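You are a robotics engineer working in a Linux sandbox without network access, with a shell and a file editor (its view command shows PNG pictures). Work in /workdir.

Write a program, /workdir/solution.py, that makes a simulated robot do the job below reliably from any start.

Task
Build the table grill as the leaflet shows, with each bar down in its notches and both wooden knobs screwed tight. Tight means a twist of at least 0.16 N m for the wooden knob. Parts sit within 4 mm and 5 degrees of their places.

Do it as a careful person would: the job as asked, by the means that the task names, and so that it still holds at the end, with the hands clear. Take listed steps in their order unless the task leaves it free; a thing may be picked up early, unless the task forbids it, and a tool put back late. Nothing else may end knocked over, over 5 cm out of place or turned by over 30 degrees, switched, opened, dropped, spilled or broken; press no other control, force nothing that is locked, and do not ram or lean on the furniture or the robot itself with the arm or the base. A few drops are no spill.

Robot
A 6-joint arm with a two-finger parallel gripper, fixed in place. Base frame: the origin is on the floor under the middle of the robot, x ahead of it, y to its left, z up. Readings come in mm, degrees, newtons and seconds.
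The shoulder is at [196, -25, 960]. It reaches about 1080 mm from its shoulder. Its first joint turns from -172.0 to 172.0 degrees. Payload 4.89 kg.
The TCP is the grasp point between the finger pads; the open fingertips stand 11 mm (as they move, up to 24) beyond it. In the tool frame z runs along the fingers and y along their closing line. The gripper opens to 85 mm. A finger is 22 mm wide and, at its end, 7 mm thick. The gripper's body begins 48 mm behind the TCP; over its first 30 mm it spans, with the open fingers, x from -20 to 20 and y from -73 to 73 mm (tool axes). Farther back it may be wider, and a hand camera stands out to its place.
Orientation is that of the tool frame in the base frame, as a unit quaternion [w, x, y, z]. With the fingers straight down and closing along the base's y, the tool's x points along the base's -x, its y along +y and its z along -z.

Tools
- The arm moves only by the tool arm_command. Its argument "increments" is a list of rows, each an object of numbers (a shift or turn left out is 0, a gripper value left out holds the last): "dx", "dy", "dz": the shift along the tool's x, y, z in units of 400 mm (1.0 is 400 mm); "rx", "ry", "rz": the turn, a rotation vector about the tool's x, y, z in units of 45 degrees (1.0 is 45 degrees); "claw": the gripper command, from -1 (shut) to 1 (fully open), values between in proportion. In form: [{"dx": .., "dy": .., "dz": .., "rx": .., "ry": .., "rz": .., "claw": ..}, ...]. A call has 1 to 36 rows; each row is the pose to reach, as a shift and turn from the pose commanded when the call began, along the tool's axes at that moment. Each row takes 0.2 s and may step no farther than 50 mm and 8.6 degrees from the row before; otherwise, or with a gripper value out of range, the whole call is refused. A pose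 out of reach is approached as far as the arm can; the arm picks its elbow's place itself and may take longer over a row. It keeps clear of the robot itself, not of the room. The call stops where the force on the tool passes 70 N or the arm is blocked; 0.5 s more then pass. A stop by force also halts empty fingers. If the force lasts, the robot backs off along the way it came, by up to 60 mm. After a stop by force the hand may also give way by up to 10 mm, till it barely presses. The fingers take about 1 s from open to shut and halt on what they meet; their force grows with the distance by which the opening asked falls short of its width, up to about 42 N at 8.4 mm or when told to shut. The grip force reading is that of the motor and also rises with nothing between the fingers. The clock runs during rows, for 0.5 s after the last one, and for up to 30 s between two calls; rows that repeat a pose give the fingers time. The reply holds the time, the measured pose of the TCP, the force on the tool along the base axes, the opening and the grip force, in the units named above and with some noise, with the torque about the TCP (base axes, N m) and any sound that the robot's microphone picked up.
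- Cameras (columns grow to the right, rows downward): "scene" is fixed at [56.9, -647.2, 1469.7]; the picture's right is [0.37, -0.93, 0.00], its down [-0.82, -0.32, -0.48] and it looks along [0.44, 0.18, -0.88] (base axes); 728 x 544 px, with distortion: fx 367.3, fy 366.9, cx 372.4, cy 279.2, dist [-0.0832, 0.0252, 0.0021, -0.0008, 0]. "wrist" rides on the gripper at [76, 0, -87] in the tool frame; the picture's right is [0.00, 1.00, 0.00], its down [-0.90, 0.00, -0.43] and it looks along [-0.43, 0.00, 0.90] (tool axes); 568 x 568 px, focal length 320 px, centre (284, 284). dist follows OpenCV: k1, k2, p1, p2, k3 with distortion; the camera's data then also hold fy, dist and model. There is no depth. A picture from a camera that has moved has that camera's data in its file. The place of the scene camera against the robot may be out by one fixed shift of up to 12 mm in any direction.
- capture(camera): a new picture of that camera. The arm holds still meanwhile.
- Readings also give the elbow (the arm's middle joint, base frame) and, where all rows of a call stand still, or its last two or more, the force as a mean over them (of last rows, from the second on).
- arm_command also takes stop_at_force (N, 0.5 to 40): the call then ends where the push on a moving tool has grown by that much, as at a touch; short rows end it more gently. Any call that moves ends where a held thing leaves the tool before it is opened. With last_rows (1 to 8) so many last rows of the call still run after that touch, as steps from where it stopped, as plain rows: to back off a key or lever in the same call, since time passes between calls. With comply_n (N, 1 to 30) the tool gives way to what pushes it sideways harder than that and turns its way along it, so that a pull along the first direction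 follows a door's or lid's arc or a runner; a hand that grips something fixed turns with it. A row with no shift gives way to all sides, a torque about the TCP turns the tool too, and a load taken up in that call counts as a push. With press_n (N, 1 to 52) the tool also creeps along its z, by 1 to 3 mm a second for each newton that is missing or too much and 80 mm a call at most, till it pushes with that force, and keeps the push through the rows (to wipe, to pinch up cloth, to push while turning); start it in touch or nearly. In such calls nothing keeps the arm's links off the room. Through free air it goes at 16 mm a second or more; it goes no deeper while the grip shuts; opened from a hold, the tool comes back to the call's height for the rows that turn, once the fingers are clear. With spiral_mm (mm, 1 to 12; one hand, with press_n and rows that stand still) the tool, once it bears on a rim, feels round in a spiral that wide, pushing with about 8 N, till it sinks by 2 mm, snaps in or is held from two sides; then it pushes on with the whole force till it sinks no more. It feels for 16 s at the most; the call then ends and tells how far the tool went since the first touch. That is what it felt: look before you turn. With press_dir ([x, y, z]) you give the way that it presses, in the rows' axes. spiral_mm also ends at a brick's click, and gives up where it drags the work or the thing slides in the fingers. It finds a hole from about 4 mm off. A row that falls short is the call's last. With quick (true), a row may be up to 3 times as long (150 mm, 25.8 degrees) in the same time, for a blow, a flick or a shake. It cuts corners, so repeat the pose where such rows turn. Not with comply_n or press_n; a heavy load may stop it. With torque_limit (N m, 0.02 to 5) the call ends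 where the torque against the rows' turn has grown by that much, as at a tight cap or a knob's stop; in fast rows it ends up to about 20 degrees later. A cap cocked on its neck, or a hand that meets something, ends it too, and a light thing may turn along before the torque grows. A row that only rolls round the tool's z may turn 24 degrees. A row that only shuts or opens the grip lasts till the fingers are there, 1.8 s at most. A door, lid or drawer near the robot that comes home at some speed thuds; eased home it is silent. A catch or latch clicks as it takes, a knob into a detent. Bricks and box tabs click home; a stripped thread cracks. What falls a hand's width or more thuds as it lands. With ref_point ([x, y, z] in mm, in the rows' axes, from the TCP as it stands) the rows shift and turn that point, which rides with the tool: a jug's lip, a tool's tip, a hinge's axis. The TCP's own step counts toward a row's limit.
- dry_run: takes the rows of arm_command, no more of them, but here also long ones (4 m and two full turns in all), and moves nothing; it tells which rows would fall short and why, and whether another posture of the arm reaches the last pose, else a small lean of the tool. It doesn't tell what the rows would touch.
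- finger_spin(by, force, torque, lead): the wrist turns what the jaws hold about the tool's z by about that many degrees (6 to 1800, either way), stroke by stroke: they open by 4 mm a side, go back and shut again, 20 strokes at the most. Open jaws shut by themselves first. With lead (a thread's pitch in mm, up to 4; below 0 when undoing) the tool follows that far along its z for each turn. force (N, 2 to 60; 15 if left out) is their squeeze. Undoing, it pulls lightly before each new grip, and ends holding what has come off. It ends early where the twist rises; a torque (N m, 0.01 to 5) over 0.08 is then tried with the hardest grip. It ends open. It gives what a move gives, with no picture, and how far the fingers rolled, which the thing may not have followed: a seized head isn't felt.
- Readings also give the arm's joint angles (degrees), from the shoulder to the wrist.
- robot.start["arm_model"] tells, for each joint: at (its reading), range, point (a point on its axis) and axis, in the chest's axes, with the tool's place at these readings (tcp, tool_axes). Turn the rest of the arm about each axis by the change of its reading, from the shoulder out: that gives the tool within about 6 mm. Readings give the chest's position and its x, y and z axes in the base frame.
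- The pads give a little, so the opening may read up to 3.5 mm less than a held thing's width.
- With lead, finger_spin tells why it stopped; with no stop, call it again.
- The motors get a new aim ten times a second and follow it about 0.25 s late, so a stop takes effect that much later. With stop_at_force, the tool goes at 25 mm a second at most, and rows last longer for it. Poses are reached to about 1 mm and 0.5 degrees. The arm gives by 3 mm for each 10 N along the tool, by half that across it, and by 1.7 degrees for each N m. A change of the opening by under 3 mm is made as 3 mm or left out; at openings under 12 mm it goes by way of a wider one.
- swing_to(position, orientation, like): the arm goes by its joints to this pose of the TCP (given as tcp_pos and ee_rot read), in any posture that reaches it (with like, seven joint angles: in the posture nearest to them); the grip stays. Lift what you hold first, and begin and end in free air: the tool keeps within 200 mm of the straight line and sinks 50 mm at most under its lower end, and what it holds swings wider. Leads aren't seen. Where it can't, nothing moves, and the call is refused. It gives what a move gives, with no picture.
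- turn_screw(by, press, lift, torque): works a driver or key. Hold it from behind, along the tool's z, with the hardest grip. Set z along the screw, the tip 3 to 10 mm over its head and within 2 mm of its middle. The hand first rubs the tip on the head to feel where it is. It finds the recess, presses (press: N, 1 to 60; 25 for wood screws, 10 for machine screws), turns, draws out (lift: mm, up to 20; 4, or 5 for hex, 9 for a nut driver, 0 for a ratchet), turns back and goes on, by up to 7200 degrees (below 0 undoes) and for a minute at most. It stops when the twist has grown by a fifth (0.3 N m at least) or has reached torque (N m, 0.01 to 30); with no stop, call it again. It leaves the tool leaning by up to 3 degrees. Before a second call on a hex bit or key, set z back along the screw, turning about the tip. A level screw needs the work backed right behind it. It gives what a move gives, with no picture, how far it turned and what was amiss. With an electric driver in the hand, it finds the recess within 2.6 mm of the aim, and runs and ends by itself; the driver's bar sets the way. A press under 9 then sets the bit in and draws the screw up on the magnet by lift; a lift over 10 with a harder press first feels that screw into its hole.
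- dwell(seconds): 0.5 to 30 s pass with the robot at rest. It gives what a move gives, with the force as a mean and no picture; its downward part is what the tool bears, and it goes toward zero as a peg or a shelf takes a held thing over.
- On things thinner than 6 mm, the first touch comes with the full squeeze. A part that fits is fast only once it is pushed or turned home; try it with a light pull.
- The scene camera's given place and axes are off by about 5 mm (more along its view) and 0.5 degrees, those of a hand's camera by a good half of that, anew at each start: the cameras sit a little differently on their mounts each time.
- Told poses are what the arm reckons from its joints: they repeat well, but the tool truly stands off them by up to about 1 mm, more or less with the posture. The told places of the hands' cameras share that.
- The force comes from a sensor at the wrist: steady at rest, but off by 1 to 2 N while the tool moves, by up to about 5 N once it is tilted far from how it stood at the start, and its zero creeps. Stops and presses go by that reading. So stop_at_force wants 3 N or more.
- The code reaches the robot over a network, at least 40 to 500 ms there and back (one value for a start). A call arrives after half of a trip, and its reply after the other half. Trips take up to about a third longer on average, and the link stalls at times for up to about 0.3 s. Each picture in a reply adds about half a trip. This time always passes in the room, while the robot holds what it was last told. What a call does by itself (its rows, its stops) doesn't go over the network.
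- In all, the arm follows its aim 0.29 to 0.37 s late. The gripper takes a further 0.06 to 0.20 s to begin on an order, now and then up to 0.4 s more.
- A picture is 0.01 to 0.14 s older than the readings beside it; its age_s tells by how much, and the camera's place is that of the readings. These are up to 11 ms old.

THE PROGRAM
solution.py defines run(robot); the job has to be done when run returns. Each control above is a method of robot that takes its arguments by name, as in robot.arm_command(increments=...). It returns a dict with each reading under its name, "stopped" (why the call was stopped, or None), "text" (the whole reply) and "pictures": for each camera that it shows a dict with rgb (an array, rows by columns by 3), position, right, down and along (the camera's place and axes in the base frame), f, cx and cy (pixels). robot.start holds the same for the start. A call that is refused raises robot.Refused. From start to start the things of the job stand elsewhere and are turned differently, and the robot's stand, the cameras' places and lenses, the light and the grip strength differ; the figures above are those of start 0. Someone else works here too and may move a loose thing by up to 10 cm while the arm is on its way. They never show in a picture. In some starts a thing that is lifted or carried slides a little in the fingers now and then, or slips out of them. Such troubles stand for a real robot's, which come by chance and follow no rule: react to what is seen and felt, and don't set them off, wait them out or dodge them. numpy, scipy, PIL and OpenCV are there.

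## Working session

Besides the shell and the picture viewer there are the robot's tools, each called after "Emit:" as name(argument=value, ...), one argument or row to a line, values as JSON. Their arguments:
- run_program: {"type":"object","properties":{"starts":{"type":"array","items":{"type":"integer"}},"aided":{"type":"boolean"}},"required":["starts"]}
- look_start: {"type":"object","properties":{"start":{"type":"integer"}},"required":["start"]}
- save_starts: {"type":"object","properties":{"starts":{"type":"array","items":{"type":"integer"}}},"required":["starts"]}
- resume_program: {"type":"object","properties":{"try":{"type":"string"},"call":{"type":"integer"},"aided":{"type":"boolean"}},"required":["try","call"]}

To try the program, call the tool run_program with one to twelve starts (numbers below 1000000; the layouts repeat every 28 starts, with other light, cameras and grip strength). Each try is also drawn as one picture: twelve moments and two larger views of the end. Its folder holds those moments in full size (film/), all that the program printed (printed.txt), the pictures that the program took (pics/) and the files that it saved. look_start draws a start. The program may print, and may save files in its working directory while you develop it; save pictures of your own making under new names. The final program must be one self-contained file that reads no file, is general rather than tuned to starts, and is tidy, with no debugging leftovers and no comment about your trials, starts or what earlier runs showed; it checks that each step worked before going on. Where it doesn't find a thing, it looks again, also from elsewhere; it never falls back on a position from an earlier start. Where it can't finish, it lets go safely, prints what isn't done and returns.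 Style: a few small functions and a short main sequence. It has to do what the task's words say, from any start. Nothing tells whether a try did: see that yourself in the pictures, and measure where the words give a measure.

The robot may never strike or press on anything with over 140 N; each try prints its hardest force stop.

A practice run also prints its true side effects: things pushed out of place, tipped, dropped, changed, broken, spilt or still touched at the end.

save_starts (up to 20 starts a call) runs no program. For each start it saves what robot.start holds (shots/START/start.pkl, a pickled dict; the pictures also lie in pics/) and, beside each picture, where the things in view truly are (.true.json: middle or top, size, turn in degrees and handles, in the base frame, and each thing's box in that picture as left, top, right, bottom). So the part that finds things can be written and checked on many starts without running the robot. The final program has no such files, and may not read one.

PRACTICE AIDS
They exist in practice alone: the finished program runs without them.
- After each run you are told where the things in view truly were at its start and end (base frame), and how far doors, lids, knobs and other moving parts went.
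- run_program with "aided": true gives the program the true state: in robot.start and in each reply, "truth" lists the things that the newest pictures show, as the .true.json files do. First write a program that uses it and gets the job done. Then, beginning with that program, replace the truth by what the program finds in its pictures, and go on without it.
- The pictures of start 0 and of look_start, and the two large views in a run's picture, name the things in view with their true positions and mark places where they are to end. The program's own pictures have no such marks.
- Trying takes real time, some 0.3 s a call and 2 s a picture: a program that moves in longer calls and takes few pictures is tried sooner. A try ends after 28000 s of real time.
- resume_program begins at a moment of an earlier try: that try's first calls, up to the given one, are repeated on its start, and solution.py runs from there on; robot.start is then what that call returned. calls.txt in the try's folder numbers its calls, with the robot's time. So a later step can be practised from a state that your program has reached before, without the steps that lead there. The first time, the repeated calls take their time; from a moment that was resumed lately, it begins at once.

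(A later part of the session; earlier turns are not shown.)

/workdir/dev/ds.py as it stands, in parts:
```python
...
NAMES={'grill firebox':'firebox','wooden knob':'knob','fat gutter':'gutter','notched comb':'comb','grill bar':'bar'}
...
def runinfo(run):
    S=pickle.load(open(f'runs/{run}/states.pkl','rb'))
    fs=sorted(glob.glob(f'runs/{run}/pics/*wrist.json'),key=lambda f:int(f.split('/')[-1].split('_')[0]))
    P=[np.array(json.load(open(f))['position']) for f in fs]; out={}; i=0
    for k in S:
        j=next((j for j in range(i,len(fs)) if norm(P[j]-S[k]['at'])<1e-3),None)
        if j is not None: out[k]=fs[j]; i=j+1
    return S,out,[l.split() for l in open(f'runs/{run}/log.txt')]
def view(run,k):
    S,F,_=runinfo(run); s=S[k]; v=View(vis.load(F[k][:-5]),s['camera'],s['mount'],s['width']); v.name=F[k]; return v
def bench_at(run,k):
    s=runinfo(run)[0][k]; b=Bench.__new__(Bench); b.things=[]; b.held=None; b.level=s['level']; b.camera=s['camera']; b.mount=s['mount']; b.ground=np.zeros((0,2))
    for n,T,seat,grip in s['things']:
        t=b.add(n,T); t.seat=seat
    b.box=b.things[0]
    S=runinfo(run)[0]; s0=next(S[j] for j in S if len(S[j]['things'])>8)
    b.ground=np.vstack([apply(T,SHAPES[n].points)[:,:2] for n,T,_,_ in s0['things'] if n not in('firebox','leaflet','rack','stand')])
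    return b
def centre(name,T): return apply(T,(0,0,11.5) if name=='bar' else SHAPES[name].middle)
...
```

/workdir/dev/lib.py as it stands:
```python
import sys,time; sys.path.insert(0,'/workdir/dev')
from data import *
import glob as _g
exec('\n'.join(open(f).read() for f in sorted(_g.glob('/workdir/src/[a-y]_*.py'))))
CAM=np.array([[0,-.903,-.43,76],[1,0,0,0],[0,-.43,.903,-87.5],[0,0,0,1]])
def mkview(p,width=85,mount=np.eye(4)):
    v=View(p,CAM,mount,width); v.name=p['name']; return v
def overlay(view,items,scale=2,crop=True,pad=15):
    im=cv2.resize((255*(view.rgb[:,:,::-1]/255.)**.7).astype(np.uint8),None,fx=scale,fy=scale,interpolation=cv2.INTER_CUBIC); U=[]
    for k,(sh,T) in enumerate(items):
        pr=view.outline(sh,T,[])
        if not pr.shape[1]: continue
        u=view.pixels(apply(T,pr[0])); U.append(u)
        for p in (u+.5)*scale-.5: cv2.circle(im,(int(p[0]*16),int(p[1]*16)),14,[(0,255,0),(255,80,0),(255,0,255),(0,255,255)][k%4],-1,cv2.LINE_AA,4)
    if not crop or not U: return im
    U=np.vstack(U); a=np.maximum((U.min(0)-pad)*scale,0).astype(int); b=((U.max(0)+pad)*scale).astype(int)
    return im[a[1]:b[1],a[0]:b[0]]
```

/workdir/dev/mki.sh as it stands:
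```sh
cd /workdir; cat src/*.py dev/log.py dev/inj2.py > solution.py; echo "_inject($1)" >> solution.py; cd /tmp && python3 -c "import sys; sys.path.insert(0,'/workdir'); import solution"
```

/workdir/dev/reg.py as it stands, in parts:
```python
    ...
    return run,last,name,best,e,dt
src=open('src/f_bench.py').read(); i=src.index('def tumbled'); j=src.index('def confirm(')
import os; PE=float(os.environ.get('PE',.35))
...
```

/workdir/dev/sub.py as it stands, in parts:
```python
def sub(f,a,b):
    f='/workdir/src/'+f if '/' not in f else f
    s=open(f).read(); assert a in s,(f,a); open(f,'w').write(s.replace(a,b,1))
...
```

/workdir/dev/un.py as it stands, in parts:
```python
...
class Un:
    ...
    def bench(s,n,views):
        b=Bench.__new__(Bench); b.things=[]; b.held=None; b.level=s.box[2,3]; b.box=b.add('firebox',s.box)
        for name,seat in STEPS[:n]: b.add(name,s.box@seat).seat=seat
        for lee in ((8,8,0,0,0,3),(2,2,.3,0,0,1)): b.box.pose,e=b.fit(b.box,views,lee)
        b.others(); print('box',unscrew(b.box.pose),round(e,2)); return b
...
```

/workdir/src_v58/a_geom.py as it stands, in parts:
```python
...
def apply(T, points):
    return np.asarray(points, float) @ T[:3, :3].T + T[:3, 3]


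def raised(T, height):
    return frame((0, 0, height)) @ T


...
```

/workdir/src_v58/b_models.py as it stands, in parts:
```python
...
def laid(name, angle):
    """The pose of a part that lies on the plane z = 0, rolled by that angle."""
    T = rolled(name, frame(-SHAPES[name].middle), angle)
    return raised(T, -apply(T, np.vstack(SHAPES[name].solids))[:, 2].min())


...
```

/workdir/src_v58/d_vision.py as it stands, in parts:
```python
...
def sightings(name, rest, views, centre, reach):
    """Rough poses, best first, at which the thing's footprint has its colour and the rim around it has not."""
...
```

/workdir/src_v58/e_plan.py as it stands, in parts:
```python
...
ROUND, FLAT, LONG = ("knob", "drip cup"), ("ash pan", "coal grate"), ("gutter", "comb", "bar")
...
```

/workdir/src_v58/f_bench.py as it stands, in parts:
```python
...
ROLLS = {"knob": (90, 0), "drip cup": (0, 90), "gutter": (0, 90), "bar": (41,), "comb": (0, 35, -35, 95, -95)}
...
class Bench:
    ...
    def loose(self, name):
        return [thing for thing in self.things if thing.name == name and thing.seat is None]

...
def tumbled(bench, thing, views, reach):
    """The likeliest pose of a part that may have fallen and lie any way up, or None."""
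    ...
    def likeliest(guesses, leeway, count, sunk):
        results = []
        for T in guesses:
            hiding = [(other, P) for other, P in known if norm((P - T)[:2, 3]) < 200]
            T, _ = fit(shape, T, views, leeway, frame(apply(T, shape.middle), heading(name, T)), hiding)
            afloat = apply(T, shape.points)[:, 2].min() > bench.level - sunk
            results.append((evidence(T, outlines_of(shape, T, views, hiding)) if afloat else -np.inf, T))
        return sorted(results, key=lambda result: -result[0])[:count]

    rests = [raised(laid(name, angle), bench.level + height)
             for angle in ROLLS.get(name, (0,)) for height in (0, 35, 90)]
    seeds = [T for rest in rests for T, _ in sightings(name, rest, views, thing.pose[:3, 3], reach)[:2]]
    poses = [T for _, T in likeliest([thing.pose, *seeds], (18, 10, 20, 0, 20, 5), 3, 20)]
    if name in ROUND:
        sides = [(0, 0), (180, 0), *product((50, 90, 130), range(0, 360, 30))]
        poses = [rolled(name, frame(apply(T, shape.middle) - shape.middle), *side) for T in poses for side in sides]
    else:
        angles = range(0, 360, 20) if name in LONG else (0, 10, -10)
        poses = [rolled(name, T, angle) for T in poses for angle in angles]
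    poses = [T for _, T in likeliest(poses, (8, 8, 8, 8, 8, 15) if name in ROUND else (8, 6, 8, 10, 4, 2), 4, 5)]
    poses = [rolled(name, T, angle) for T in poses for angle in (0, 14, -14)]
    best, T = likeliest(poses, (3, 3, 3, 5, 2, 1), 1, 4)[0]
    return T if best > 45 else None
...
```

View /workdir/t.png

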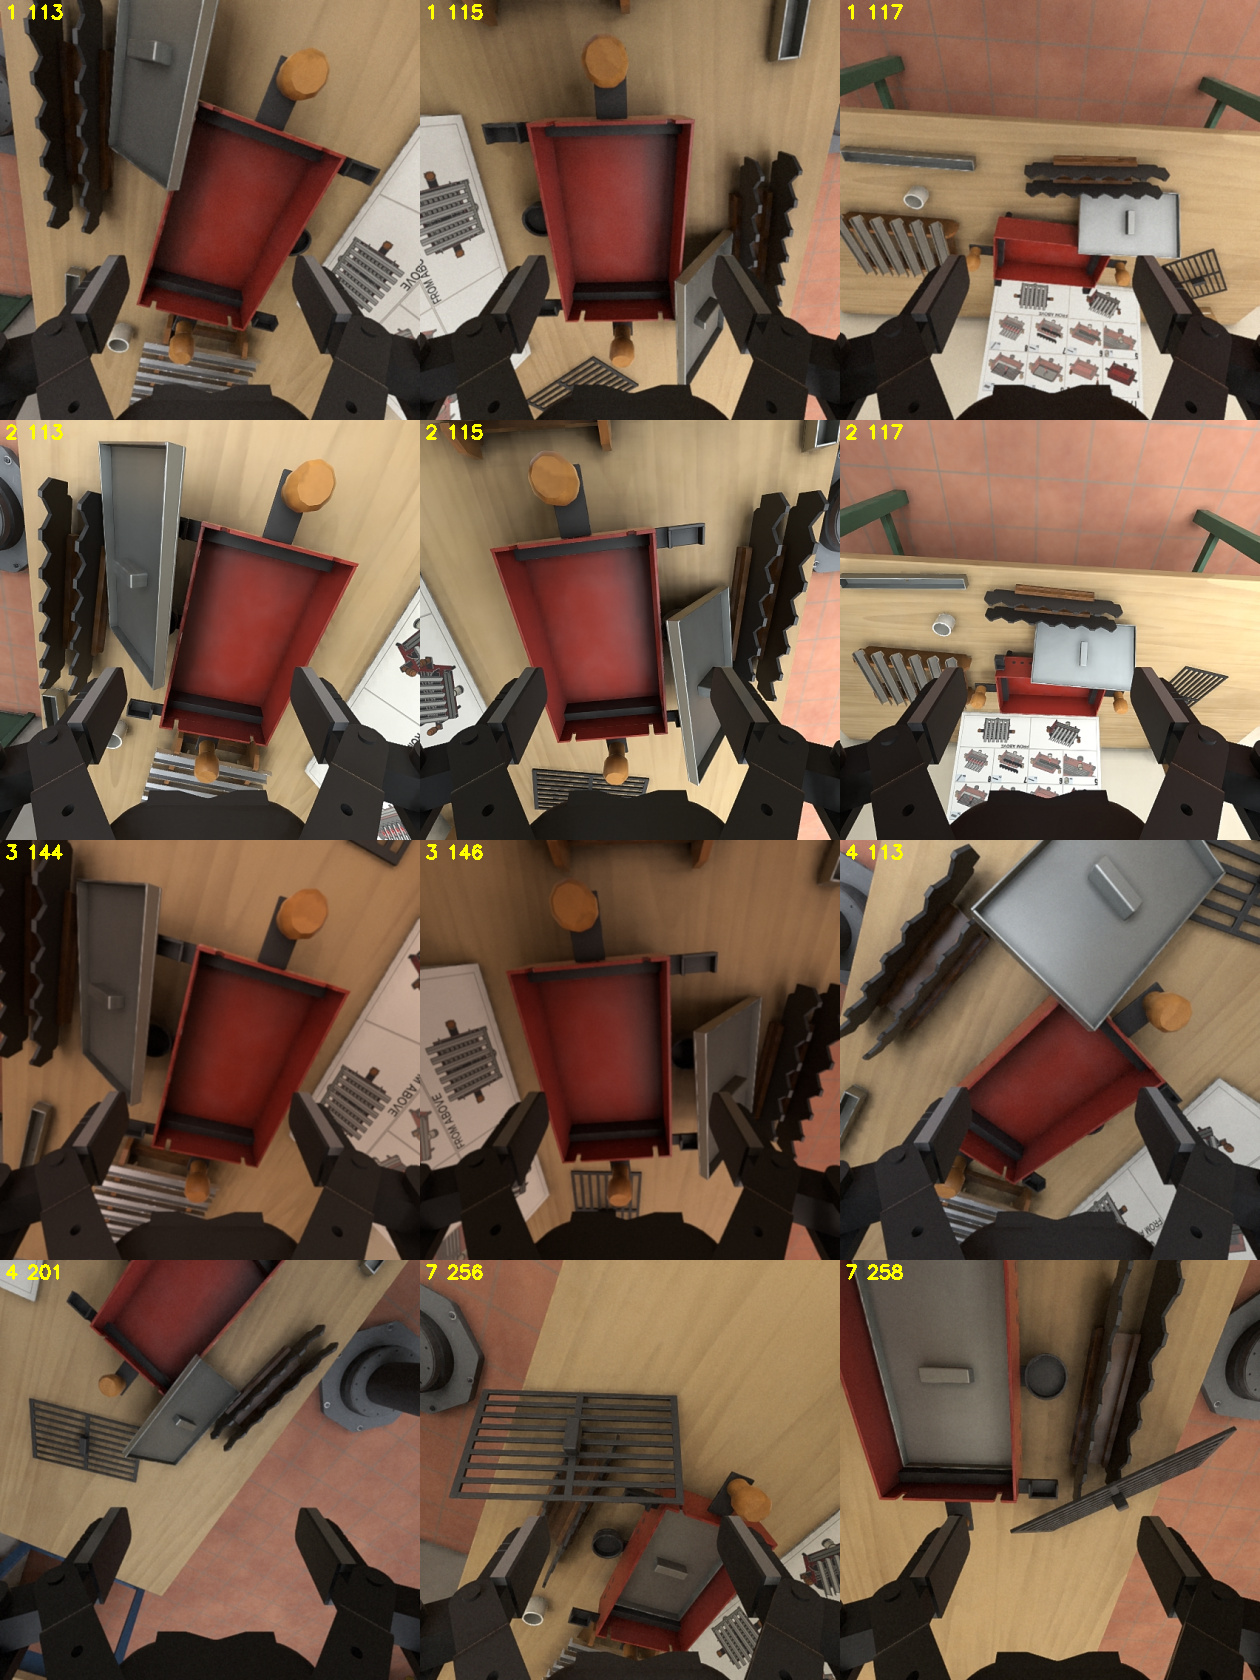

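```bash
cd /workdir; export OMP_NUM_THREADS=1 OPENBLAS_NUM_THREADS=1; cat > dev/tum.py <<'E'
# offline test of tumbled on logged calls. usage: tum.py runglob [filter]
from ds import *
import os
def cases(pattern):
    out=[]
    for d in sorted(glob.glob(f'runs/{pattern}')):
        run=d[5:]; S,F,L=runinfo(run); name=None; seen=set()
        for i,l in enumerate(L):
            if l[2]=='build_in': name=' '.join(l[3:])
            if l[2]=='seek': seek=int(l[0])
            if l[2]=='tumbled':
                k=int(l[0]); ks=[c for c in S if c<=k]; prev=[m[2] for m in L[:i] if m[2] in('seek','sight','tumbled','build_in')]
                gap=k-max([int(m[0]) for m in L[:i] if m[2] in('seek','sight','tumbled','build_in')])
                n=9 if gap>14 else 3
                if ks[-1]!=k or any(c not in F for c in ks[-n:]): continue
                out.append((run,name,tuple(ks[-n:])))
    return out
def load(c):
    run,name,ks=c; S=runinfo(run)[0]; b=bench_at(run,ks[-1]); V=[view(run,k) for k in ks]
    aim=apply(V[0].pose,(0,0,300)); t=min(b.loose(name),key=lambda t:norm((t.pose[:3,3]-aim)[:2]))
    truth=[x for k in ks for x in S[k]['truth'] if NAMES.get(x['name'],x['name'])==name]
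    others=[centre(name,o.pose) for o in b.things if o.name==name and o is not t]
    truth=[x for x in truth if all(norm(o-x['centre'])>9 for o in others)]
    return b,t,V,(truth[-1] if truth else None)
def job(c):
    b,t,V,tr=load(c); t0=time.process_time(); T=tumbled(b,t,V,330 if len(V)==3 else 700); dt=time.process_time()-t0
    tag=f"{c[0][4:]} {c[1].split()[-1]} {c[2][-1]} n{len(V)} "
    if tr is None: return ('none' if T is None else 'FALSE'),tag,dt
    tag+=f"tilt{tr['tilt']} off{norm((np.array(tr['centre'])-centre(t.name,t.pose))[:2]):.0f} "
    if T is None: return 'MISS',tag,dt
    e=norm(np.array(tr['centre'])-centre(t.name,T)); a=abs(np.degrees(np.arccos(T[2,2]*.99999))-tr['tilt'])
    return ('ok' if e<4.5 and a<(6 if t.name not in ROUND else 15) else 'near' if e<40 else 'WRONG'),tag+f'e{e:.0f} a{a:.0f}',dt
if __name__=='__main__':
    from multiprocessing import Pool; import collections
    C=[c for p in sys.argv[1].split(',') for c in cases(p)]
    if len(sys.argv)>2: C=[c for c in C if (lambda b,t,V,tr,n:eval(sys.argv[2]))(*load(c),len(c[2]))]
    R=Pool(2).map(job,C,1)
    for k,tag,dt in R:
        if k not in('ok','none'): print(k,tag)
    print(collections.Counter(r[0] for r in R),'cpu mean %.0f max %.0f'%(np.mean([r[2] for r in R]),max(r[2] for r in R)))
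E
time python dev/tum.py '059_start*' "n==3 and tr and tr['tilt']>8"
```

```text
MISS start1 pan 115 n3 tilt48 off177 
MISS start10 pan 134 n3 tilt26 off203 
near start10 pan 176 n3 tilt12 off80 e15 a3
MISS start10 grate 243 n3 tilt32 off177 
MISS start2 pan 115 n3 tilt52 off112 
MISS start3 pan 146 n3 tilt44 off131 
WRONG start4 pan 115 n3 tilt27 off172 e373 a15
MISS start4 pan 121 n3 tilt27 off373 
WRONG start4 pan 181 n3 tilt46 off151 e381 a37
MISS start4 pan 187 n3 tilt46 off382 
MISS start7 grate 258 n3 tilt47 off84 
MISS start8 pan 137 n3 tilt41 off105 
MISS start8 pan 197 n3 tilt38 off131 
near start9 grate 226 n3 tilt19 off108 e14 a0
Counter({'ok': 33, 'MISS': 10, 'near': 2, 'WRONG': 2}) cpu mean 10 max 15
real	4m10.008s
user	7m45.701s
sys	0m4.918s
```

```bash
cd /workdir; export OMP_NUM_THREADS=1 OPENBLAS_NUM_THREADS=1; python - <<'E'
import sys; sys.path.insert(0,'dev')
from sub import *
sub('f_bench.py','''    rests = [raised(laid(name, angle), bench.level + height)
             for angle in ROLLS.get(name, (0,)) for height in (0, 35, 90)]
    seeds = [T for rest in rests for T, _ in sightings(name, rest, views, thing.pose[:3, 3], reach)[:2]]
    poses = [T for _, T in likeliest([thing.pose, *seeds], (18, 10, 20, 0, 20, 5), 3, 20)]
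''','''    rests = [raised(laid(name, angle), bench.level + height)
             for angle in ROLLS.get(name, (0,)) for height in (0, 35, 90)]
    rests += [raised(laid(name, angle), bench.level) for angle in (30, -30, 55, -55) if name in FLAT]
    seeds = [T for rest in rests for T, _ in sightings(name, rest, views, thing.pose[:3, 3], reach)[:2]]
    poses = [T for _, T in likeliest([thing.pose, *seeds], (18, 10, 20, 15 * (name in FLAT), 20, 5), 3, 20)]
''')
E
time python dev/tum.py '059_start*' "n==3 and tr and tr['tilt']>8"
```

```text
MISS start10 pan 134 n3 tilt26 off203 
near start10 pan 176 n3 tilt12 off80 e16 a1
MISS start10 grate 243 n3 tilt32 off177 
WRONG start4 pan 115 n3 tilt27 off172 e372 a14
MISS start4 pan 121 n3 tilt27 off373 
MISS start4 pan 187 n3 tilt46 off382 
MISS start7 grate 258 n3 tilt47 off84 
near start9 grate 226 n3 tilt19 off108 e14 a0
Counter({'ok': 39, 'MISS': 5, 'near': 2, 'WRONG': 1}) cpu mean 11 max 17
real	4m54.311s
user	9m10.550s
sys	0m6.039s
```

```bash
cd /workdir; echo 'def print(*a): pass' >> dev/inj2.py; sh dev/mki.sh '{"knob":1,"drip cup":2,"gutter":2},[0,1,2,3,4,5],0.15'
```

```text
(no output)
```

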